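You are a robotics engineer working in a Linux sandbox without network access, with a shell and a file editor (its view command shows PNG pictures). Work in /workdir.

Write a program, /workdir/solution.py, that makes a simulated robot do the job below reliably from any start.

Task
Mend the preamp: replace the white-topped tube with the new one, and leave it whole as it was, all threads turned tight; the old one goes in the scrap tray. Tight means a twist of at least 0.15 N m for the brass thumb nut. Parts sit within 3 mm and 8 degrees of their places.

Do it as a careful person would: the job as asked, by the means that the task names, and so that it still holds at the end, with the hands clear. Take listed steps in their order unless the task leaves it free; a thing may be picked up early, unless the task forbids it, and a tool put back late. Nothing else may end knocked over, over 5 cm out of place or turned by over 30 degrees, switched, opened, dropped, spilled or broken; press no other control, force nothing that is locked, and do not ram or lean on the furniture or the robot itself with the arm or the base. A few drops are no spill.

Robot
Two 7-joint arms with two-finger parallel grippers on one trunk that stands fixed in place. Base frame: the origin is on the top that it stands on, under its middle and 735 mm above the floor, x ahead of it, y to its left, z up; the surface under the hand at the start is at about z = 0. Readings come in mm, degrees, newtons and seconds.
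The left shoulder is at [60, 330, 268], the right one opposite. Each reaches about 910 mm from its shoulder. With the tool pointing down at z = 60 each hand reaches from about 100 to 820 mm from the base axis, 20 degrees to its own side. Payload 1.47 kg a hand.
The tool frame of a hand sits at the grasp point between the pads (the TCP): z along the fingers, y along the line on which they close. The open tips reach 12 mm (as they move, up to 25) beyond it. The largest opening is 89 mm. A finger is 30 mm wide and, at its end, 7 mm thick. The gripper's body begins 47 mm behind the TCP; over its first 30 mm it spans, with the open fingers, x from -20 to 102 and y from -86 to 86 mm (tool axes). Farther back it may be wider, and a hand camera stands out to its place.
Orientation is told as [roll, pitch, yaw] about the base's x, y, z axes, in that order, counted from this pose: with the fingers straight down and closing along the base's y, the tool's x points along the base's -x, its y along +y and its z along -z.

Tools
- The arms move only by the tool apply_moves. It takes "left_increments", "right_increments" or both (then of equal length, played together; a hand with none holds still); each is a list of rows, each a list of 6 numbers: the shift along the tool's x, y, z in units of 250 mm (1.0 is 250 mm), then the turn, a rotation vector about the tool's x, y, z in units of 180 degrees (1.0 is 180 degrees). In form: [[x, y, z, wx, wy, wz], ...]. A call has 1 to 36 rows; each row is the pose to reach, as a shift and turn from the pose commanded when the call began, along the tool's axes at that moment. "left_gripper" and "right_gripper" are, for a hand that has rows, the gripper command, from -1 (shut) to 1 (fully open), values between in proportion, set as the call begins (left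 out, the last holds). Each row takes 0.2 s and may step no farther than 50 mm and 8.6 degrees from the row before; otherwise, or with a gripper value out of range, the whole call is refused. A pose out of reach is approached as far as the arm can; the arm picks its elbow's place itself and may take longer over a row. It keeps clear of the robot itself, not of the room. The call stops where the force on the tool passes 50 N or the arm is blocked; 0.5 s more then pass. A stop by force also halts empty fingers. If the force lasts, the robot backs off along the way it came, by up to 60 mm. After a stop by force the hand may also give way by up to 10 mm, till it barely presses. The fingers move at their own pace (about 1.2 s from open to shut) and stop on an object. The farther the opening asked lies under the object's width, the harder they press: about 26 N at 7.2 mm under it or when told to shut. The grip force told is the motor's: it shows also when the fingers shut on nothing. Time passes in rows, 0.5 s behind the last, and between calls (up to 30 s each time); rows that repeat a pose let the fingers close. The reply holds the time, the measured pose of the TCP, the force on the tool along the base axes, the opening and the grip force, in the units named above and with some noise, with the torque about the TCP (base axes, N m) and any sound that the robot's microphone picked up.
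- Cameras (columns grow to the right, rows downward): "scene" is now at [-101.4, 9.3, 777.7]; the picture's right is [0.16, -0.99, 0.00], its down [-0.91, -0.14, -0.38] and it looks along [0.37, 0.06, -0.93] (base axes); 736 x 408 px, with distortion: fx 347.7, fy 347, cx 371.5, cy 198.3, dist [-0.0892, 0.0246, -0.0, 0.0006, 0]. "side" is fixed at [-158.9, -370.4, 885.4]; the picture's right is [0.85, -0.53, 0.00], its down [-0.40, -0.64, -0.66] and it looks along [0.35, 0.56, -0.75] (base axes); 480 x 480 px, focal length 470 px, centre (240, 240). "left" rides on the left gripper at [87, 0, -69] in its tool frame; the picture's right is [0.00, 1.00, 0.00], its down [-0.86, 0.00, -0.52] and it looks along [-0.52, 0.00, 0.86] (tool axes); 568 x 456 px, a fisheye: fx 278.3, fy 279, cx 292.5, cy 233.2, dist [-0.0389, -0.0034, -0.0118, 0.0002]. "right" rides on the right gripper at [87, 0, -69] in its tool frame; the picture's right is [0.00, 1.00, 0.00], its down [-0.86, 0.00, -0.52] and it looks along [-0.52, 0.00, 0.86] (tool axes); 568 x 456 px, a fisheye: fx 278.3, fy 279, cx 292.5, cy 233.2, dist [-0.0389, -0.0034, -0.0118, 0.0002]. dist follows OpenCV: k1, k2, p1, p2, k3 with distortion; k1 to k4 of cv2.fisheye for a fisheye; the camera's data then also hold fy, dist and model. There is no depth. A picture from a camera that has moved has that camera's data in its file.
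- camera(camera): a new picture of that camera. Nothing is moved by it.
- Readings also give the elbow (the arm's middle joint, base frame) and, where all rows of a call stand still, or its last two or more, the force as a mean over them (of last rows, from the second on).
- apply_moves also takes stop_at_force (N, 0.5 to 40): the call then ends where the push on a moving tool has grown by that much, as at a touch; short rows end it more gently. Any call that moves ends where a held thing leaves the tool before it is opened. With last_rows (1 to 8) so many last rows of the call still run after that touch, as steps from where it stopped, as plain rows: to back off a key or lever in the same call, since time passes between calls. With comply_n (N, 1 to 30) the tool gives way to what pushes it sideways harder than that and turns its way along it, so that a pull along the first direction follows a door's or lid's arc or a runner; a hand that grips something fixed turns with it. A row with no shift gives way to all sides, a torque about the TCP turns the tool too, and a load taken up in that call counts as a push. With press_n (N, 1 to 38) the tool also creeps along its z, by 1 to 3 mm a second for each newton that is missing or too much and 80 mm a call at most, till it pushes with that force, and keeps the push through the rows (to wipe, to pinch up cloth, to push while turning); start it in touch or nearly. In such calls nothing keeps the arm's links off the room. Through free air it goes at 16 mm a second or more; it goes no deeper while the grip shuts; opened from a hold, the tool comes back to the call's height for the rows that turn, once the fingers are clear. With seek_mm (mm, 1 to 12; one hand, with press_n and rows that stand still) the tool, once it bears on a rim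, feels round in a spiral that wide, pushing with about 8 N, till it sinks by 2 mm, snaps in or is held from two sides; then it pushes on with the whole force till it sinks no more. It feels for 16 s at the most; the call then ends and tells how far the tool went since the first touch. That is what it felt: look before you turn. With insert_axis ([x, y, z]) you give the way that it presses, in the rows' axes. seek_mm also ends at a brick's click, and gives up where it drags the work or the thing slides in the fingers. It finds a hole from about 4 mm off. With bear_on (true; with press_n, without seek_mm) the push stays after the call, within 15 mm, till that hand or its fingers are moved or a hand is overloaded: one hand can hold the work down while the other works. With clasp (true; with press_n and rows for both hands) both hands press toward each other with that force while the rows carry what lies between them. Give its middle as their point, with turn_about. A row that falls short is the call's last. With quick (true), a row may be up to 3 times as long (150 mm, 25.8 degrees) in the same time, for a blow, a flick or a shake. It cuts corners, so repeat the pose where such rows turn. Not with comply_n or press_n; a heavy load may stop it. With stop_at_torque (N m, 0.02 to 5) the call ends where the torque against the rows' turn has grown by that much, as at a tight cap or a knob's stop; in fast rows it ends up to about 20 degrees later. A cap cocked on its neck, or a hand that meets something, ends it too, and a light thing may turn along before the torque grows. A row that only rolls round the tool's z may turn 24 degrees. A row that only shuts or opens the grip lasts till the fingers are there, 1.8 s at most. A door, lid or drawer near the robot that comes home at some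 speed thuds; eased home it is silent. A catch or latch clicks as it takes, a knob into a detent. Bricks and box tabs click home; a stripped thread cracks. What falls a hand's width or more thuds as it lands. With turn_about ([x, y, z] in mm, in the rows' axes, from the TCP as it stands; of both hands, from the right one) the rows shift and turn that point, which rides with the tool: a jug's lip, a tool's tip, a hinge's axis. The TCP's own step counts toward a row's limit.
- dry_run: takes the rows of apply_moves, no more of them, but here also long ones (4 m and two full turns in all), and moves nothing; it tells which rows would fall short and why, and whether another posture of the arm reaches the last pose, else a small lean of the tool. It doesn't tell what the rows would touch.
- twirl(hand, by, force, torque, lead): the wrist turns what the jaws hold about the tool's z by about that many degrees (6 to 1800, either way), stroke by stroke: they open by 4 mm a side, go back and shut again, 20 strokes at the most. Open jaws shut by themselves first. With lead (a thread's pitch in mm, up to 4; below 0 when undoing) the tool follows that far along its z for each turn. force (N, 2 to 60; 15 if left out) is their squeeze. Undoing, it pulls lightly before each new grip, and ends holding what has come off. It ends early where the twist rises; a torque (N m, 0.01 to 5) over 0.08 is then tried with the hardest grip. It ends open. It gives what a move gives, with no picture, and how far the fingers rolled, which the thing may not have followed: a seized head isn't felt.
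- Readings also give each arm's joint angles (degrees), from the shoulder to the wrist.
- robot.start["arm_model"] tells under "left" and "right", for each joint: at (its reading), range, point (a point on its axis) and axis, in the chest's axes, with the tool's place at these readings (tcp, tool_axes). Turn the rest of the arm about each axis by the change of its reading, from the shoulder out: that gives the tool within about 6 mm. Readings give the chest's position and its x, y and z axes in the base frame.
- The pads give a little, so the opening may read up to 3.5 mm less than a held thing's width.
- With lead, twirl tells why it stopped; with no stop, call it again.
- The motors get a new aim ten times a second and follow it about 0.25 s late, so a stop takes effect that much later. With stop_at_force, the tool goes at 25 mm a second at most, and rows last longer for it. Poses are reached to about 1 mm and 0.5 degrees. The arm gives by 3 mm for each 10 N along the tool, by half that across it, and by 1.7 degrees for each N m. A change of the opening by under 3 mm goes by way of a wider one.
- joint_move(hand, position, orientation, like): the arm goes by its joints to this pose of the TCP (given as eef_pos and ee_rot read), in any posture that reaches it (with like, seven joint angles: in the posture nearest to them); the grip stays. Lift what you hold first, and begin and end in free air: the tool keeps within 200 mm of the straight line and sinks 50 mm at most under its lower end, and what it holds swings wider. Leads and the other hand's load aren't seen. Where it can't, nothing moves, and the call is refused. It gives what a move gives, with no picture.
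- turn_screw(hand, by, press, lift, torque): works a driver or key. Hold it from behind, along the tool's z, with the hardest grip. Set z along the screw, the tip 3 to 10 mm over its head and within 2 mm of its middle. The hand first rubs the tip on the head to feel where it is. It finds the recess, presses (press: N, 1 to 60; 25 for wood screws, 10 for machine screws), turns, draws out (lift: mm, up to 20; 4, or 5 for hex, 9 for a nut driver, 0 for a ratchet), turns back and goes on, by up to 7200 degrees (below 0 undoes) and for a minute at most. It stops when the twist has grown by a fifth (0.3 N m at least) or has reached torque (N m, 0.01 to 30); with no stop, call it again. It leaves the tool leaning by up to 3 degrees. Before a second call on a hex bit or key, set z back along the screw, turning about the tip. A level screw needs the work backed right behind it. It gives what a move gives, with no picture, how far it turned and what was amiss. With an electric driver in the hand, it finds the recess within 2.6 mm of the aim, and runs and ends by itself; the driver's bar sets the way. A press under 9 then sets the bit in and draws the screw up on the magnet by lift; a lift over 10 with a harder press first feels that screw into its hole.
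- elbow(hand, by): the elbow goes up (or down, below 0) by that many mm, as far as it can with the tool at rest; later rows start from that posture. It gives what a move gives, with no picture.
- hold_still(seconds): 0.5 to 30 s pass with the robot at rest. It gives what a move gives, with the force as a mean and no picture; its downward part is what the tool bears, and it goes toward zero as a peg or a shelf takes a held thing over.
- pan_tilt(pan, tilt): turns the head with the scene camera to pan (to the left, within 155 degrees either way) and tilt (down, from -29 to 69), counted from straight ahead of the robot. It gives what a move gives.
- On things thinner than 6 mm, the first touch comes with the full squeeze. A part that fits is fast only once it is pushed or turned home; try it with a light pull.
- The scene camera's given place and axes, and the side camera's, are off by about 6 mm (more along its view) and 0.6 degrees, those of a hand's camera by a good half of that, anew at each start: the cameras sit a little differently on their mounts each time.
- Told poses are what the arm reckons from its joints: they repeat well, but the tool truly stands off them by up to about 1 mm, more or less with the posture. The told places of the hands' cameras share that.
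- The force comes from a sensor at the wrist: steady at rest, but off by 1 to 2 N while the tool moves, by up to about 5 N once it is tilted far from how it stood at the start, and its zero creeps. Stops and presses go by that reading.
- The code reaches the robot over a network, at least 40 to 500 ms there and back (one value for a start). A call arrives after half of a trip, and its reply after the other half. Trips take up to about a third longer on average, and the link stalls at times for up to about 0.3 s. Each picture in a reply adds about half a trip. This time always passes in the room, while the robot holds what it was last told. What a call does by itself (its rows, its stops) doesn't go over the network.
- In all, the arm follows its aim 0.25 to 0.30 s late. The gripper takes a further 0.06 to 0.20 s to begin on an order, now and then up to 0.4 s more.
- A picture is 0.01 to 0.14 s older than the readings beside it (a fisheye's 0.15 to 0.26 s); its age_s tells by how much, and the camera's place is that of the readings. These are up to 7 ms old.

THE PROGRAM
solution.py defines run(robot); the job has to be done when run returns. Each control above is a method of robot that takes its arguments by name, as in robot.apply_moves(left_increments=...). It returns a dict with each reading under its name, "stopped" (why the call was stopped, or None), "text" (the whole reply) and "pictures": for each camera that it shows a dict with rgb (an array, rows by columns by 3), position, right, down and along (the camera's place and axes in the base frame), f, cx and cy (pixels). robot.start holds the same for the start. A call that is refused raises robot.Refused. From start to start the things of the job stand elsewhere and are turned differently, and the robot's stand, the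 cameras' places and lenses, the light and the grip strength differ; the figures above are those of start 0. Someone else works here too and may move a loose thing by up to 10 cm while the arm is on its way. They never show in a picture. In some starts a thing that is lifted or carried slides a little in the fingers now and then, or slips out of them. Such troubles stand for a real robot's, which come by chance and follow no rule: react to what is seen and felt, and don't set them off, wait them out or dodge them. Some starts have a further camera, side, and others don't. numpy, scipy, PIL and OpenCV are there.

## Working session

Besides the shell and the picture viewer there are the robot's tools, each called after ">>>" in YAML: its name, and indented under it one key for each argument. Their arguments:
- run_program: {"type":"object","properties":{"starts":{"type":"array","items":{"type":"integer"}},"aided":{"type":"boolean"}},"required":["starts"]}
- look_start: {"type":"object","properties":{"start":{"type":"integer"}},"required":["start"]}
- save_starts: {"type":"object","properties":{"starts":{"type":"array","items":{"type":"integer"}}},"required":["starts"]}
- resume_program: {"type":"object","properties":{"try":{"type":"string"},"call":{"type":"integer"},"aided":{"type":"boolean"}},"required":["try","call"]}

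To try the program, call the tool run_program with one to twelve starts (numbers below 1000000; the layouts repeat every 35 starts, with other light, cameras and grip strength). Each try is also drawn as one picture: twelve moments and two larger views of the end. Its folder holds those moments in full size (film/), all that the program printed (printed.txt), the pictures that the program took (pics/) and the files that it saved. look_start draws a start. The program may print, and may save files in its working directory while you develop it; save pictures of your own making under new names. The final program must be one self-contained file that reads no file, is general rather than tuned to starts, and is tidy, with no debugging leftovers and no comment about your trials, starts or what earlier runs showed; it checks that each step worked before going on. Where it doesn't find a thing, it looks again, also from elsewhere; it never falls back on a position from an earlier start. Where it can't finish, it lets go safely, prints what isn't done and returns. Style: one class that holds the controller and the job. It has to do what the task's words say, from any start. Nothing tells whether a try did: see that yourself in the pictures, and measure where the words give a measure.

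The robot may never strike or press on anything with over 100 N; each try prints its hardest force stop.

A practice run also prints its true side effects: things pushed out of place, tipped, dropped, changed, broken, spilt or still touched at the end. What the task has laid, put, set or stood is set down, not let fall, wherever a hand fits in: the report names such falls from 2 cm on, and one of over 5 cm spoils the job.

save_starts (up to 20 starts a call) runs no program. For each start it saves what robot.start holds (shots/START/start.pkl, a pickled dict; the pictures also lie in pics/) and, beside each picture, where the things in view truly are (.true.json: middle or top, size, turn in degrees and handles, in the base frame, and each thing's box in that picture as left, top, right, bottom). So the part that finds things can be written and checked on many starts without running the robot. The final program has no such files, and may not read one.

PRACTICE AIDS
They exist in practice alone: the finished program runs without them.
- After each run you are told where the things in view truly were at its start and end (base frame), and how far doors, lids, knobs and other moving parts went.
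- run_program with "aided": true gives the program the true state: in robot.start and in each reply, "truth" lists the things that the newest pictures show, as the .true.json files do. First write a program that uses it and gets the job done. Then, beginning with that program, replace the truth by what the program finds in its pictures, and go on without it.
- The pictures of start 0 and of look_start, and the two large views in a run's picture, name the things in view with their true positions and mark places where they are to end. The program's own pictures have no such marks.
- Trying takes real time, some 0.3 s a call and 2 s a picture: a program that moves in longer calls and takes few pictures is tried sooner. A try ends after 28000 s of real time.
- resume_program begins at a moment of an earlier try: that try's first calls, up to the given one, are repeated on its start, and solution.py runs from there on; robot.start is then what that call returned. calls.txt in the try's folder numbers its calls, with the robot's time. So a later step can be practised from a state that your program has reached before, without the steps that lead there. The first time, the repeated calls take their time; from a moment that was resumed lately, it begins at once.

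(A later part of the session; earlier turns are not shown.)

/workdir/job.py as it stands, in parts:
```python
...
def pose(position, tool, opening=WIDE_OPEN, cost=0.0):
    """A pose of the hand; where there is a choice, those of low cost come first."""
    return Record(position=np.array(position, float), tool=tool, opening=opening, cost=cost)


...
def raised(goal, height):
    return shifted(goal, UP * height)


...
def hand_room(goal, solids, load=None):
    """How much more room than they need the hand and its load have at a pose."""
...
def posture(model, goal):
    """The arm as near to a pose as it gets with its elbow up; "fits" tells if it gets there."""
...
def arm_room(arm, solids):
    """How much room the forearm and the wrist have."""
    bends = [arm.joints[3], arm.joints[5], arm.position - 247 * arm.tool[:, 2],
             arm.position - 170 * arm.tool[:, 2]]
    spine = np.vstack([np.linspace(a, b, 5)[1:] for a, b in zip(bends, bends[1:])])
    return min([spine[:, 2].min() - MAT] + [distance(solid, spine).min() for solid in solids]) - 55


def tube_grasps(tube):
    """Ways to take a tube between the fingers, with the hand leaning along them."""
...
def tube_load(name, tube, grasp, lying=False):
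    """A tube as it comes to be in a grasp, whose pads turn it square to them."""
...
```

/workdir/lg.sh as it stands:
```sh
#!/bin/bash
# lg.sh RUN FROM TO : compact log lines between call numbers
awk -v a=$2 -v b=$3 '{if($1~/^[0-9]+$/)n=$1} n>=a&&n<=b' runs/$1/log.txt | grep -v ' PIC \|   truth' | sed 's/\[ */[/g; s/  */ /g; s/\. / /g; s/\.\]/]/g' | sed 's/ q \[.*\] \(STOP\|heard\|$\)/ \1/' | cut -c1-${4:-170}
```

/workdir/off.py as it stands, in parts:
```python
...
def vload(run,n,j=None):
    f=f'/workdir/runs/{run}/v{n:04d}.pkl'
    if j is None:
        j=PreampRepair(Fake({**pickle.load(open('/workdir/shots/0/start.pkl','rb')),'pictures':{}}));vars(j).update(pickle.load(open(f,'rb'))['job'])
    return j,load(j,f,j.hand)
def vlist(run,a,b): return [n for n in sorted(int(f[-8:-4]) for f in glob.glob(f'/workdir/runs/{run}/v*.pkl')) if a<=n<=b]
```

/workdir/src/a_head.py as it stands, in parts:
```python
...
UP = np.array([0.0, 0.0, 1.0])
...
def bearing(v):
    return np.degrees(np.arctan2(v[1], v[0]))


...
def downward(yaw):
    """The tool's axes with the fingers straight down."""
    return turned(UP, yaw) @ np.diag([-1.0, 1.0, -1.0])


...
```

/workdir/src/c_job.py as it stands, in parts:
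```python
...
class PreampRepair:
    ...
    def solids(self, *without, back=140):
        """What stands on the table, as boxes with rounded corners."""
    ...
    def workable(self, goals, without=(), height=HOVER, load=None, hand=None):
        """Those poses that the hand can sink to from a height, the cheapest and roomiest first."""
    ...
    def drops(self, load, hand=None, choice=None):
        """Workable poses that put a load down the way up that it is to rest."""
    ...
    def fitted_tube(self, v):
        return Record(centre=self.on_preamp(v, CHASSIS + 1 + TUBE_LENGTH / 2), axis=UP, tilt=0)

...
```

>>> run_program:
  starts: [0,4,6,10,12,18,22,23,24,34]
  aided: true

```text
start 0: the program crashed; ended at 838 s after 360 calls; force stops 0; side effects: none; picture: runs/031_start0/film.png
truly, at the start (base frame, mm): tube cage middle [195.0, 150.0, 81.0], turned -90.0 degrees; tube middle [195.0, 176.0, 77.0], turned -90.0 degrees; tube middle [87.0, 220.0, 37.0], turned 159.0 degrees; brass thumb nut middle [195.0, 218.0, 129.0], turned -90.0 degrees; brass thumb nut middle [195.0, 82.0, 129.0], turned -90.0 degrees; white-topped tube middle [195.0, 124.0, 77.0], turned -90.0 degrees; scrap tray top [229.0, -220.0, 4.0], turned -89.0 degrees; teal band t-shirt middle [405.0, 572.0, 36.0], its own corners (two of the hem, then the upper outer ends) [[326.0, 572.0, 2.0], [398.0, 583.0, 2.0], [452.0, 479.0, 1.0], [350.0, 655.0, 1.0]], the middle of its top edge [487.0, 559.0, 5.0], 19% lying open; preamp leaflet middle [511.0, 132.0, 133.0], turned -94.0 degrees; tube preamp middle [219.0, 150.0, 72.0], turned -90.0 degrees; preamp board middle [225.0, 150.0, 12.0], turned -90.0 degrees
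truly, at the end (base frame, mm): tube cage middle [181.0, -54.0, 51.0], turned -90.0 degrees; tube middle [195.0, 175.0, 77.0], turned -90.0 degrees; tube middle [287.0, -66.0, 46.0], turned 159.0 degrees; brass thumb nut middle [236.0, -9.0, 16.0], turned 124.0 degrees; brass thumb nut middle [290.0, -9.0, 16.0], turned 74.0 degrees; white-topped tube middle [195.0, 123.0, 77.0], turned -90.0 degrees; scrap tray top [229.0, -220.0, 4.0], turned -89.0 degrees; tube preamp middle [219.0, 149.0, 72.0], turned -90.0 degrees; preamp board middle [225.0, 150.0, 12.0], turned -90.0 degrees; preamp leaflet middle [511.0, 132.0, 133.0], turned -94.0 degrees; scrap tray middle [229.0, -220.0, 14.0], turned -89.0 degrees
Trying to put the old tube in the tray: the fingers found no room round the old tube
Trying to put the old tube in the tray: the fingers found no room round the old tube
Trying to put the old tube in the tray: the fingers found no room round the old tube
dev guard

start 4: the program ran to its end; ended at 1252 s after 682 calls; force stops 0; side effects: none; picture: runs/031_start4/film.png
truly, at the start (base frame, mm): tube cage middle [245.0, 200.0, 81.0], turned -90.0 degrees; tube middle [245.0, 226.0, 77.0], turned -90.0 degrees; tube middle [134.0, 182.0, 37.0], turned 74.0 degrees; brass thumb nut middle [245.0, 268.0, 129.0], turned -90.0 degrees; brass thumb nut middle [245.0, 132.0, 129.0], turned -90.0 degrees; white-topped tube middle [245.0, 174.0, 77.0], turned -90.0 degrees; scrap tray top [247.0, -205.0, 4.0], turned -91.0 degrees; teal band t-shirt middle [455.0, 622.0, 36.0], its own corners (two of the hem, then the upper outer ends) [[376.0, 622.0, 2.0], [448.0, 633.0, 2.0], [502.0, 529.0, 1.0], [400.0, 705.0, 1.0]], the middle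 of its top edge [537.0, 609.0, 5.0], 19% lying open; preamp leaflet middle [511.0, 218.0, 133.0], turned -92.0 degrees; tube preamp middle [269.0, 200.0, 72.0], turned -90.0 degrees; preamp board middle [275.0, 200.0, 12.0], turned -90.0 degrees
truly, at the end (base frame, mm): tube cage middle [244.0, 198.0, 81.0], turned -90.0 degrees; tube middle [244.0, 225.0, 77.0], turned -90.0 degrees; tube middle [244.0, 173.0, 77.0], turned -91.0 degrees; brass thumb nut middle [244.0, 267.0, 129.0], turned -51.0 degrees; brass thumb nut middle [244.0, 131.0, 129.0], turned -124.0 degrees; white-topped tube middle [249.0, -199.0, 41.0], turned -90.0 degrees; scrap tray top [247.0, -205.0, 4.0], turned -91.0 degrees; orange band t-shirt middle [445.0, -222.0, 36.0], its own corners (two of the hem, then the upper outer ends) [[524.0, -223.0, 2.0], [452.0, -233.0, 2.0], [398.0, -130.0, 1.0], [500.0, -305.0, 1.0]], the middle of its top edge [363.0, -209.0, 5.0], 19% lying open; preamp leaflet middle [511.0, 218.0, 133.0], turned -92.0 degrees; scrap tray middle [247.0, -205.0, 14.0], turned -91.0 degrees; tube preamp middle [268.0, 199.0, 72.0], turned -90.0 degrees; preamp board middle [275.0, 200.0, 12.0], turned -90.0 degrees
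The preamp is mended.

start 6: the program crashed; ended at 769 s after 415 calls; force stops 0; side effects: none; picture: runs/031_start6/film.png
truly, at the start (base frame, mm): tube cage middle [195.0, 150.0, 81.0], turned -90.0 degrees; tube middle [240.0, 283.0, 35.0], turned -54.0 degrees; brass thumb nut middle [195.0, 218.0, 129.0], turned -90.0 degrees; brass thumb nut middle [195.0, 82.0, 129.0], turned -90.0 degrees; scrap tray top [221.0, -213.0, 4.0], turned -86.0 degrees; teal band t-shirt middle [405.0, 572.0, 36.0], its own corners (two of the hem, then the upper outer ends) [[326.0, 572.0, 2.0], [398.0, 583.0, 2.0], [452.0, 479.0, 1.0], [350.0, 655.0, 1.0]], the middle of its top edge [487.0, 559.0, 5.0], 19% lying open; preamp leaflet middle [491.0, 109.0, 133.0], turned -89.0 degrees; tube preamp middle [219.0, 150.0, 72.0], turned -90.0 degrees; preamp board middle [225.0, 150.0, 12.0], turned -90.0 degrees
truly, at the end (base frame, mm): tube cage middle [180.0, -53.0, 51.0], turned -90.0 degrees; tube middle [195.0, 176.0, 77.0], turned -90.0 degrees; tube middle [286.0, -65.0, 46.0], turned 56.0 degrees; brass thumb nut middle [236.0, -8.0, 16.0], turned 124.0 degrees; brass thumb nut middle [289.0, -7.0, 16.0], turned 74.0 degrees; white-topped tube middle [195.0, 124.0, 77.0], turned -90.0 degrees; scrap tray top [221.0, -213.0, 4.0], turned -86.0 degrees; tube preamp middle [219.0, 150.0, 72.0], turned -90.0 degrees; preamp board middle [225.0, 150.0, 12.0], turned -90.0 degrees; preamp leaflet middle [491.0, 109.0, 133.0], turned -89.0 degrees; scrap tray middle [221.0, -213.0, 14.0], turned -86.0 degrees
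Trying to put the old tube in the tray: the fingers found no room round the old tube
Trying to put the old tube in the tray: the fingers found no room round the old tube
Trying to put the old tube in the tray: the fingers found no room round the old tube
dev guard

start 10: the program ran to its end; ended at 1395 s after 735 calls; force stops 0; side effects: none; picture: runs/031_start10/film.png
truly, at the start (base frame, mm): tube cage middle [245.0, 250.0, 81.0], turned -90.0 degrees; tube middle [245.0, 276.0, 77.0], turned -90.0 degrees; tube middle [331.0, 598.0, 15.0], turned 66.0 degrees; brass thumb nut middle [245.0, 318.0, 129.0], turned -90.0 degrees; brass thumb nut middle [245.0, 182.0, 129.0], turned -90.0 degrees; white-topped tube middle [245.0, 224.0, 77.0], turned -90.0 degrees; scrap tray top [244.0, -194.0, 4.0], turned -109.0 degrees; orange band t-shirt middle [445.0, -172.0, 36.0], its own corners (two of the hem, then the upper outer ends) [[524.0, -173.0, 2.0], [452.0, -183.0, 2.0], [398.0, -80.0, 1.0], [500.0, -255.0, 1.0]], the middle of its top edge [363.0, -159.0, 5.0], 19% lying open; preamp leaflet middle [544.0, 217.0, 133.0], turned -86.0 degrees; teal band t-shirt middle [455.0, 672.0, 36.0], its own corners (two of the hem, then the upper outer ends) [[376.0, 672.0, 2.0], [448.0, 683.0, 2.0], [502.0, 579.0, 1.0], [400.0, 755.0, 1.0]], the middle of its top edge [537.0, 659.0, 5.0], 19% lying open; scrap tray middle [244.0, -194.0, 14.0], turned -109.0 degrees; tube preamp middle [269.0, 250.0, 72.0], turned -90.0 degrees
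truly, at the end (base frame, mm): tube cage middle [245.0, 249.0, 81.0], turned -90.0 degrees; tube middle [245.0, 276.0, 77.0], turned -90.0 degrees; tube middle [245.0, 224.0, 77.0], turned -90.0 degrees; brass thumb nut middle [245.0, 318.0, 129.0], turned -46.0 degrees; brass thumb nut middle [245.0, 182.0, 129.0], turned -121.0 degrees; white-topped tube middle [244.0, -193.0, 41.0], turned -81.0 degrees; scrap tray top [244.0, -194.0, 4.0], turned -109.0 degrees; orange band t-shirt middle [445.0, -172.0, 36.0], its own corners (two of the hem, then the upper outer ends) [[524.0, -173.0, 2.0], [452.0, -183.0, 2.0], [398.0, -80.0, 1.0], [500.0, -255.0, 1.0]], the middle of its top edge [363.0, -159.0, 5.0], 19% lying open; scrap tray middle [244.0, -194.0, 14.0], turned -109.0 degrees; preamp leaflet middle [544.0, 217.0, 133.0], turned -86.0 degrees; tube preamp middle [269.0, 250.0, 72.0], turned -90.0 degrees
Trying to put the cage back: the cage doesn't go over the tubes and its studs
The preamp is mended.

start 12: the program crashed; ended at 699 s after 470 calls; force stops 0; side effects: none; picture: runs/031_start12/film.png
truly, at the start (base frame, mm): tube cage middle [195.0, 150.0, 81.0], turned -90.0 degrees; tube middle [195.0, 176.0, 77.0], turned -90.0 degrees; tube middle [183.0, 373.0, 46.0], turned -111.0 degrees; brass thumb nut middle [195.0, 218.0, 129.0], turned -90.0 degrees; brass thumb nut middle [195.0, 82.0, 129.0], turned -90.0 degrees; white-topped tube middle [195.0, 124.0, 77.0], turned -90.0 degrees; scrap tray top [225.0, -227.0, 4.0], turned -82.0 degrees; preamp leaflet middle [491.0, 94.0, 133.0], turned -82.0 degrees; tube preamp middle [219.0, 150.0, 72.0], turned -90.0 degrees; preamp board middle [225.0, 150.0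, 12.0], turned -90.0 degrees; teal band t-shirt middle [405.0, 572.0, 36.0], its own corners (two of the hem, then the upper outer ends) [[326.0, 572.0, 2.0], [398.0, 583.0, 2.0], [452.0, 479.0, 1.0], [350.0, 655.0, 1.0]], the middle of its top edge [487.0, 559.0, 5.0], 19% lying open
truly, at the end (base frame, mm): tube cage middle [195.0, 150.0, 81.0], turned -90.0 degrees; tube middle [195.0, 176.0, 77.0], turned -90.0 degrees; tube middle [289.0, -67.0, 46.0], turned 173.0 degrees; brass thumb nut middle [175.0, 180.0, 129.0], turned -116.0 degrees; brass thumb nut middle [195.0, 82.0, 129.0], turned -90.0 degrees; white-topped tube middle [195.0, 124.0, 77.0], turned -90.0 degrees; scrap tray top [225.0, -227.0, 4.0], turned -82.0 degrees; tube preamp middle [219.0, 150.0, 72.0], turned -90.0 degrees; preamp board middle [225.0, 150.0, 12.0], turned -90.0 degrees; preamp leaflet middle [491.0, 94.0, 133.0], turned -82.0 degrees; scrap tray middle [225.0, -227.0, 14.0], turned -82.0 degrees
Trying to take off the left nut: the left nut slipped out
Trying to let go: the hand was stopped (stopped in row 1 (right hand): the held thing left the tool; the commanded pose is now the measured one)
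Trying to take off the left nut: the left nut isn't to be seen
Trying to take off the left nut: the left nut isn't to be seen
dev guard

start 18: the program crashed; ended at 774 s after 420 calls; force stops 0; side effects: none; picture: runs/031_start18/film.png
truly, at the start (base frame, mm): tube cage middle [195.0, 150.0, 81.0], turned -90.0 degrees; tube middle [195.0, 176.0, 77.0], turned -90.0 degrees; tube middle [209.0, 291.0, 23.0], turned -39.0 degrees; brass thumb nut middle [195.0, 218.0, 129.0], turned -90.0 degrees; brass thumb nut middle [195.0, 82.0, 129.0], turned -90.0 degrees; white-topped tube middle [195.0, 124.0, 77.0], turned -90.0 degrees; scrap tray top [223.0, -291.0, 4.0], turned -96.0 degrees; preamp leaflet middle [505.0, 98.0, 133.0], turned -89.0 degrees; teal band t-shirt middle [405.0, 572.0, 36.0], its own corners (two of the hem, then the upper outer ends) [[326.0, 572.0, 2.0], [398.0, 583.0, 2.0], [452.0, 479.0, 1.0], [350.0, 655.0, 1.0]], the middle of its top edge [487.0, 559.0, 5.0], 19% lying open; tube preamp middle [219.0, 150.0, 72.0], turned -90.0 degrees; orange band t-shirt middle [395.0, -272.0, 36.0], its own corners (two of the hem, then the upper outer ends) [[474.0, -272.0, 2.0], [402.0, -283.0, 2.0], [348.0, -179.0, 1.0], [450.0, -355.0, 1.0]], the middle of its top edge [313.0, -259.0, 5.0], 19% lying open; preamp board middle [225.0, 150.0, 12.0], turned -90.0 degrees
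truly, at the end (base frame, mm): tube cage middle [180.0, -54.0, 51.0], turned -90.0 degrees; tube middle [194.0, 176.0, 77.0], turned -90.0 degrees; tube middle [287.0, -65.0, 46.0], turned 19.0 degrees; brass thumb nut middle [238.0, -10.0, 16.0], turned -107.0 degrees; brass thumb nut middle [289.0, -8.0, 16.0], turned 74.0 degrees; white-topped tube middle [194.0, 124.0, 77.0], turned -90.0 degrees; scrap tray top [223.0, -291.0, 4.0], turned -96.0 degrees; tube preamp middle [218.0, 150.0, 72.0], turned -90.0 degrees; preamp board middle [225.0, 150.0, 12.0], turned -90.0 degrees; preamp leaflet middle [505.0, 98.0, 133.0], turned -89.0 degrees
Trying to take off the left nut: the left nut slipped out
Trying to put the old tube in the tray: the fingers found no room round the old tube
Trying to put the old tube in the tray: the fingers found no room round the old tube
Trying to put the old tube in the tray: the fingers found no room round the old tube
dev guard

start 22: the program crashed; ended at 403 s after 181 calls; force stops 0; side effects: preamp new is still touched; picture: runs/031_start22/film.png
truly, at the start (base frame, mm): tube cage middle [245.0, 200.0, 81.0], turned -90.0 degrees; tube middle [245.0, 226.0, 77.0], turned -90.0 degrees; tube middle [244.0, 339.0, 23.0], turned -36.0 degrees; brass thumb nut middle [245.0, 268.0, 129.0], turned -90.0 degrees; brass thumb nut middle [245.0, 132.0, 129.0], turned -90.0 degrees; white-topped tube middle [245.0, 174.0, 77.0], turned -90.0 degrees; scrap tray top [257.0, -227.0, 4.0], turned -113.0 degrees; preamp leaflet middle [503.0, 109.0, 133.0], turned -91.0 degrees; tube preamp middle [269.0, 200.0, 72.0], turned -90.0 degrees; preamp board middle [275.0, 200.0, 12.0], turned -90.0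 degrees; teal band t-shirt middle [455.0, 622.0, 36.0], its own corners (two of the hem, then the upper outer ends) [[376.0, 622.0, 2.0], [448.0, 633.0, 2.0], [502.0, 529.0, 1.0], [400.0, 705.0, 1.0]], the middle of its top edge [537.0, 609.0, 5.0], 19% lying open
truly, at the end (base frame, mm): tube cage middle [245.0, 200.0, 81.0], turned -90.0 degrees; tube middle [245.0, 226.0, 77.0], turned -90.0 degrees; tube middle [261.0, 336.0, 29.0], turned 160.0 degrees; brass thumb nut middle [245.0, 268.0, 129.0], turned -90.0 degrees; brass thumb nut middle [245.0, 132.0, 129.0], turned -90.0 degrees; white-topped tube middle [245.0, 174.0, 77.0], turned -90.0 degrees; scrap tray top [257.0, -227.0, 4.0], turned -113.0 degrees; tube preamp middle [269.0, 200.0, 72.0], turned -90.0 degrees; preamp board middle [275.0, 200.0, 12.0], turned -90.0 degrees; preamp leaflet middle [503.0, 109.0, 133.0], turned -91.0 degrees; teal band t-shirt middle [455.0, 622.0, 36.0], its own corners (two of the hem, then the upper outer ends) [[376.0, 622.0, 2.0], [448.0, 633.0, 2.0], [502.0, 529.0, 1.0], [400.0, 705.0, 1.0]], the middle of its top edge [537.0, 609.0, 5.0], 19% lying open
Trying to stand the new tube ready: the fingers found no room round the new tube
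Trying to stand the new tube ready: the fingers found no room round the new tube
Trying to stand the new tube ready: the fingers found no room round the new tube
dev guard

start 23: the program crashed; ended at 648 s after 344 calls; force stops 0; side effects: none; picture: runs/031_start23/film.png
truly, at the start (base frame, mm): tube cage middle [195.0, 150.0, 81.0], turned -90.0 degrees; tube middle [195.0, 176.0, 77.0], turned -90.0 degrees; tube middle [95.0, 142.0, 37.0], turned 117.0 degrees; brass thumb nut middle [195.0, 218.0, 129.0], turned -90.0 degrees; brass thumb nut middle [195.0, 82.0, 129.0], turned -90.0 degrees; white-topped tube middle [195.0, 124.0, 77.0], turned -90.0 degrees; scrap tray top [215.0, -288.0, 4.0], turned -84.0 degrees; teal band t-shirt middle [405.0, 572.0, 36.0], its own corners (two of the hem, then the upper outer ends) [[326.0, 572.0, 2.0], [398.0, 583.0, 2.0], [452.0, 479.0, 1.0], [350.0, 655.0, 1.0]], the middle of its top edge [487.0, 559.0, 5.0], 19% lying open; preamp leaflet middle [502.0, 63.0, 133.0], turned -73.0 degrees; tube preamp middle [219.0, 150.0, 72.0], turned -90.0 degrees; preamp board middle [225.0, 150.0, 12.0], turned -90.0 degrees
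truly, at the end (base frame, mm): tube cage middle [182.0, -56.0, 51.0], turned -90.0 degrees; tube middle [196.0, 176.0, 77.0], turned -90.0 degrees; tube middle [287.0, -66.0, 46.0], turned 117.0 degrees; brass thumb nut middle [237.0, -10.0, 16.0], turned -56.0 degrees; brass thumb nut middle [290.0, -9.0, 16.0], turned 74.0 degrees; white-topped tube middle [196.0, 124.0, 77.0], turned -90.0 degrees; scrap tray top [215.0, -288.0, 4.0], turned -84.0 degrees; tube preamp middle [220.0, 150.0, 72.0], turned -90.0 degrees; preamp board middle [225.0, 150.0, 12.0], turned -90.0 degrees; preamp leaflet middle [502.0, 63.0, 133.0], turned -73.0 degrees
Trying to put the old tube in the tray: the fingers found no room round the old tube
Trying to put the old tube in the tray: the fingers found no room round the old tube
Trying to put the old tube in the tray: the fingers found no room round the old tube
dev guard

start 24: the program crashed; ended at 241 s after 148 calls; force stops 0; side effects: none; picture: runs/031_start24/film.png
truly, at the start (base frame, mm): tube cage middle [245.0, 200.0, 81.0], turned -90.0 degrees; tube middle [245.0, 226.0, 77.0], turned -90.0 degrees; tube middle [155.0, 404.0, 14.0], turned 51.0 degrees; brass thumb nut middle [245.0, 268.0, 129.0], turned -90.0 degrees; brass thumb nut middle [245.0, 132.0, 129.0], turned -90.0 degrees; white-topped tube middle [245.0, 174.0, 77.0], turned -90.0 degrees; scrap tray top [201.0, -217.0, 4.0], turned -83.0 degrees; teal band t-shirt middle [455.0, 622.0, 36.0], its own corners (two of the hem, then the upper outer ends) [[376.0, 622.0, 2.0], [448.0, 633.0, 2.0], [502.0, 529.0, 1.0], [400.0, 705.0, 1.0]], the middle of its top edge [537.0, 609.0, 5.0], 19% lying open; preamp leaflet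 middle [520.0, 222.0, 133.0], turned -101.0 degrees; tube preamp middle [269.0, 200.0, 72.0], turned -90.0 degrees; preamp board middle [275.0, 200.0, 12.0], turned -90.0 degrees
truly, at the end (base frame, mm): tube cage middle [245.0, 200.0, 81.0], turned -90.0 degrees; tube middle [245.0, 226.0, 77.0], turned -90.0 degrees; tube middle [155.0, 403.0, 14.0], turned 51.0 degrees; brass thumb nut middle [245.0, 268.0, 129.0], turned -90.0 degrees; brass thumb nut middle [245.0, 132.0, 129.0], turned -90.0 degrees; white-topped tube middle [245.0, 174.0, 77.0], turned -90.0 degrees; scrap tray top [201.0, -217.0, 4.0], turned -83.0 degrees; orange band t-shirt middle [445.0, -222.0, 36.0], its own corners (two of the hem, then the upper outer ends) [[524.0, -223.0, 2.0], [452.0, -233.0, 2.0], [398.0, -130.0, 1.0], [500.0, -305.0, 1.0]], the middle of its top edge [363.0, -209.0, 5.0], 19% lying open; preamp leaflet middle [520.0, 222.0, 133.0], turned -101.0 degrees; tube preamp middle [269.0, 200.0, 72.0], turned -90.0 degrees; scrap tray middle [201.0, -217.0, 14.0], turned -83.0 degrees; preamp board middle [275.0, 200.0, 12.0], turned -90.0 degrees
Trying to stand the new tube ready: the fingers found no room round the new tube
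Trying to stand the new tube ready: the open fingers met something
Trying to stand the new tube ready: the fingers missed the new tube
dev guard

start 34: the program ran to its end; ended at 1171 s after 647 calls; force stops 0; side effects: none; picture: runs/031_start34/film.png
truly, at the start (base frame, mm): tube cage middle [245.0, 200.0, 81.0], turned -90.0 degrees; tube middle [245.0, 226.0, 77.0], turned -90.0 degrees; tube middle [212.0, 40.0, 46.0], turned 74.0 degrees; brass thumb nut middle [245.0, 268.0, 129.0], turned -90.0 degrees; brass thumb nut middle [245.0, 132.0, 129.0], turned -90.0 degrees; white-topped tube middle [245.0, 174.0, 77.0], turned -90.0 degrees; scrap tray top [214.0, -244.0, 4.0], turned -72.0 degrees; preamp leaflet middle [506.0, 239.0, 133.0], turned -89.0 degrees; tube preamp middle [269.0, 200.0, 72.0], turned -90.0 degrees; preamp board middle [275.0, 200.0, 12.0], turned -90.0 degrees; orange band t-shirt middle [445.0, -222.0, 36.0], its own corners (two of the hem, then the upper outer ends) [[524.0, -222.0, 2.0], [452.0, -233.0, 2.0], [398.0, -129.0, 1.0], [500.0, -305.0, 1.0]], the middle of its top edge [363.0, -209.0, 5.0], 19% lying open; teal band t-shirt middle [455.0, 622.0, 36.0], its own corners (two of the hem, then the upper outer ends) [[376.0, 622.0, 2.0], [448.0, 633.0, 2.0], [502.0, 529.0, 1.0], [400.0, 705.0, 1.0]], the middle of its top edge [537.0, 609.0, 5.0], 19% lying open
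truly, at the end (base frame, mm): tube cage middle [246.0, 200.0, 81.0], turned -89.0 degrees; tube middle [246.0, 226.0, 77.0], turned -90.0 degrees; tube middle [246.0, 174.0, 77.0], turned -88.0 degrees; brass thumb nut middle [246.0, 268.0, 129.0], turned -46.0 degrees; brass thumb nut middle [246.0, 132.0, 129.0], turned -125.0 degrees; white-topped tube middle [216.0, -243.0, 41.0], turned -120.0 degrees; scrap tray top [214.0, -244.0, 4.0], turned -72.0 degrees; orange band t-shirt middle [445.0, -222.0, 36.0], its own corners (two of the hem, then the upper outer ends) [[524.0, -222.0, 2.0], [452.0, -233.0, 2.0], [398.0, -129.0, 1.0], [500.0, -305.0, 1.0]], the middle of its top edge [363.0, -209.0, 5.0], 19% lying open; preamp leaflet middle [506.0, 239.0, 133.0], turned -89.0 degrees; tube preamp middle [270.0, 200.0, 72.0], turned -90.0 degrees; preamp board middle [275.0, 200.0, 12.0], turned -90.0 degrees; scrap tray middle [214.0, -244.0, 14.0], turned -72.0 degrees
The preamp is mended.
```

```bash
cd /workdir; ls runs/031_start0/s*.pkl; ./lg.sh 031_start0 280 325 150 | grep -v '^[0-9]* t[0-9]* [rl] 1 \[' | sed 's/ F \[.*\] Mz [-0-9.]*//' | tail -22; python3 - <<'E'
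from off import *
run='031_start23';L=vlist(run,280,400);j,v=vload(run,L[-1]);print(j.fitted,j.loose.keys(),j.preamp)
t=j.fitted_tube(j.socket);G=tube_grasps(t)
W=list(j.workable(G,['old tube']));print(len(W))
S=j.solids('old tube')
R=[(round(min(hand_room(raised(g,h),S) for h in(0,35,70)),1),round(bearing(-g.tool[:,0])),round(np.degrees(np.arcsin(g.tool[2,0])))) for g in G];R.sort(reverse=True);print(R[:8])
for g in W[:3]:
    l=tube_load('old tube',t,g);print(g.position,len(list(j.drops(l))))
E
```

```text
runs/031_start0/s0000.pkl
runs/031_start0/s0041.pkl
runs/031_start0/s0097.pkl
runs/031_start0/s0175.pkl
runs/031_start0/s0247.pkl
runs/031_start0/s0277.pkl
runs/031_start0/s0294.pkl
runs/031_start0/s0295.pkl
runs/031_start0/s0299.pkl
runs/031_start0/s0316.pkl
runs/031_start0/s0317.pkl
runs/031_start0/s0321.pkl
runs/031_start0/s0338.pkl
runs/031_start0/s0339.pkl
runs/031_start0/s0343.pkl
297 t698 r 22 [351.7 -13.7 358 ] [-0 -0 -146] w 88.4 
298 t699 r 3 [360 -29.7 366.9] [0 -0 -135] w 88.4 
299 t701 r J [361 -29.7 365.7] [0 -0 -135] w 88.4 
## put the old tube in the tray after call 299 22:12:12 preamp [194.4 147.8 0.2]
301 t707 r 22 [211.8 119.2 235.4] [0 0 101] w 88.4 
302 t709 r 3 [193.7 128.1 223.8] [0 0 90] w 88.4 
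306 t715 r 15 [213.7 147.4 222.8] [-0 0 180] w 88.4 
310 t722 r 14 [194.5 167.4 223.4] [-0 0 -90] w 88.4 
314 t728 r 14 [174.5 147.9 223.6] [0 -0 0] w 88.4 
 = fit_place [194.22, 147.77, 0.29] 0.78
 = whiteness 0.27
 = whiteness -1.0
!! the fingers found no room round the old tube
## let go after call 316 22:12:49 preamp [194.2 147.8 0.3]
317 t743 r 3 [174.2 148 259.6] [0 -0 0] w 88.4 
## draw back after call 317 22:13:00 preamp [194.2 147.8 0.3]
319 t749 r 22 [325.5 27.7 339.2] [0 0 -99] w 88.4 
320 t752 r 9 [360.6 -29.4 366.6] [0 0 -135] w 88.4 
321 t753 r J [360.7 -29.6 366.8] [0 0 -135] w 88.4 
## put the old tube in the tray after call 321 22:13:11 preamp [194.2 147.8 0.3]
323 t759 r 22 [211.7 120 234.3] [0 0 102] w 88.4 
324 t761 r 3 [192.9 127.4 222.6] [0 0 90] w 88.4 
{'old tube': -26, 'other tube': 26} dict_keys(['tray', 'new tube', 'left nut', 'right nut', 'cage']) [195.1  150.89   0.12]
24
[(np.float64(17.0), -90, 0), (np.float64(14.6), -75, 0), (np.float64(14.5), -105, 0), (np.float64(13.5), 90, 15), (np.float64(10.0), 105, 0), (np.float64(10.0), 90, 0), (np.float64(10.0), 75, 0), (np.float64(7.8), 120, 0)]
[195.15 124.89 105.  ] 0
[195.15 124.89 105.  ] 0
[195.15 124.89 105.  ] 0
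```

```bash
cd /workdir && cat > t7.py <<'E'
from off import *
for run in('031_start23','031_start0'):
    L=vlist(run,280,400);j,v=vload(run,L[-1]);print(j.loose['tray'].middle)
    t=j.fitted_tube(j.socket);G=tube_grasps(t)
    g=next(j.workable(G,['old tube']));l=tube_load('old tube',t,g);S=j.solids('old tube','tray')
    for yaw in range(0,360,45):
        p=pose(j.loose['tray'].middle*[1,1,0]+UP*69,downward(yaw),42);a=posture(j.models['right'],p);b=posture(j.models['right'],raised(p,70))
        print(yaw,round(hand_room(p,S,l.points)),a.fits,b.fits,round(arm_room(a,S)),round(arm_room(b,S)),a.angles.round())
E
python3 t7.py
```

```text
[ 217.4  -279.91   14.  ]
0 -13 False True -26 7 [-11. -59.  42. 180.  41.  62. 170.]
45 0 False True -26 7 [-11. -59.  42. 180.  41.  62. 125.]
90 24 False True -26 7 [-11. -59.  42. 180.  41.  62.  80.]
135 27 False True -26 7 [-11. -59.  42. 180.  41.  62.  35.]
180 31 False True -26 7 [-11. -59.  42. 180.  41.  62. -10.]
225 30 False True -26 7 [-11. -59.  42. 180.  41.  62. -55.]
270 24 False True -26 7 [ -11.  -59.   42.  180.   41.   62. -100.]
315 27 False True -26 7 [ -11.  -59.   42.  180.   41.   62. -145.]
[ 229.7  -216.45   14.  ]
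0 19 True True -19 24 [  23.  -43.   18.  180.   18.   43. -157.]
45 22 True False -19 24 [ 23. -43.  18. 180.  18.  43. 158.]
90 53 True True -19 24 [ 23. -43.  18. 180.  18.  43. 113.]
135 45 True True -19 24 [ 23. -43.  18. 180.  18.  43.  68.]
180 19 True True -19 24 [ 23. -43.  18. 180.  18.  43.  23.]
225 22 True True -19 24 [ 23. -43.  18. 180.  18.  43. -22.]
270 35 True True -19 24 [ 23. -43.  18. 180.  18.  43. -67.]
315 32 True True -19 24 [  23.  -43.   18.  180.   18.   43. -112.]
```

```bash
cd /workdir && grep -n '!!' runs/031_start12/log.txt | head -3; n=$(grep -B1 'slipped out' runs/031_start12/log.txt | head -1 | cut -d' ' -f1); ./lg.sh 031_start12 $((n-3)) $((n+45)) 200 | grep -v '^[0-9]* t[0-9]* [rl] 1 \[\|nuts' | sed 's/ F \[.*\] Mz [-0-9.]*//'; for s in 0 18; do  n=$(grep -B1 'slipped out' runs/031_start$s/log.txt | head -1 | cut -d' ' -f1); [ -n "$n" ] && ./lg.sh 031_start$s $((n-2)) $((n+2)) 200 | grep -v nuts; done
```

```text
215:!! the left nut slipped out
219:!! the hand was stopped (stopped in row 1 (right hand): the held thing left the tool; the commanded pose is now the measured one)
316:!! the left nut isn't to be seen
149 t272 r 8 [194.9 217.9 157 ] [-0 -0 -64] w 23.2 
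150 t274 r 7 {'stop_at_force': 5} [194.8 217.8 163.6] [-0 0 -64] w 23.2 
151 t275 r 6 [194.9 218 179.3] [-0 0 -64] w 23.2 
152 t277 r 4 [195.1 217.3 233.7] [0 0 -64] w 0.0 
!! the left nut slipped out
## let go after call 152 22:04:23 preamp [194.9 150.3 0.1]
153 t278 r 3 [194.8 217.1 232.7] [-0 0 -64] w 0.0 STOP stopped in row 1 (right hand): the held thing left the tool; the commanded pose is now the measured one
!! the hand was stopped (stopped in row 1 (right hand): the held thing left the tool; the commanded pose is now the measured one)
## draw back after call 153 22:04:23 preamp [194.9 150.3 0.1]
155 t280 r 1 {'gripper': 1.0} [195 217.2 233.4] [0 0 -64] w 88.7 
156 t283 r 11 [360.7 -30 367 ] [0 0 -135] w 88.7 
157 t284 r J [360.4 -29.7 366 ] [0 0 -135] w 88.7 
## take off the left nut after call 157 22:04:30 preamp [194.9 150.3 0.1]
159 t287 r 11 [284.9 218.2 238.2] [0 0 -180] w 88.7 
163 t294 r 22 [182.1 184.7 304.4] [0 0 -35] w 88.7 
164 t297 r 14 [131 154.5 237.6] [0 -0 45] w 88.7 
 = spot_nut None
 = spot_nut None
168 t301 r 11 [174.6 150.9 222.9] [0 -0 0] w 88.7 
172 t306 r 14 [195 170.8 222.8] [-0 -0 -90] w 88.7 
176 t310 r 14 [215.5 149.4 223.2] [-0 -0 180] w 88.7 
180 t315 r 15 [194.2 130.6 223.3] [-0 -0 90] w 88.7 
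 = spot_nut {centre=[174.77, 180.21, 136.0] score=0.41}
184 t321 r 15 [265.3 180.1 235.3] [0 -0 180] w 88.7 
188 t327 r 22 [201.2 171.9 302.6] [0 0 -105] w 88.7 
189 t332 r 22 [135.2 152.8 302.1] [0 -0 -22] w 88.7 
190 t336 r 17 [96.4 135.3 236.2] [-0 0 30] w 88.7 
 = spot_nut None
 = spot_nut None
194 t340 r 9 [175.7 150.3 223.3] [-0 0 0] w 88.7 
198 t381 r 8 [194.6 218.1 156.9] [0 0 -64] F [0.1 0.8 0.2] Mz 0.01 w 23.1 
199 t383 r 7 {'stop_at_force': 5} [194.5 218 163.2] [0 0 -64] F [-0.1 0.4 -0.6] Mz 0.01 w 23.1 
200 t386 r 6 [194.5 218.1 179.6] [0 0 -64] F [0.1 0.5 -0.2] Mz 0.0 w 0.0 STOP stopped in row 6 (right hand): the held thing left the tool; the commanded pose is now the measured one
!! the left nut slipped out
## let go after call 200 22:06:49 preamp [194.5 150 -0.1]
201 t387 r 5 [194.2 218.2 249.4] [0 0 -64] F [-0.1 0.6 -0.1] Mz 0.0 w 0.0 
## draw back after call 201 22:06:51 preamp [194.5 150 -0.1]
```

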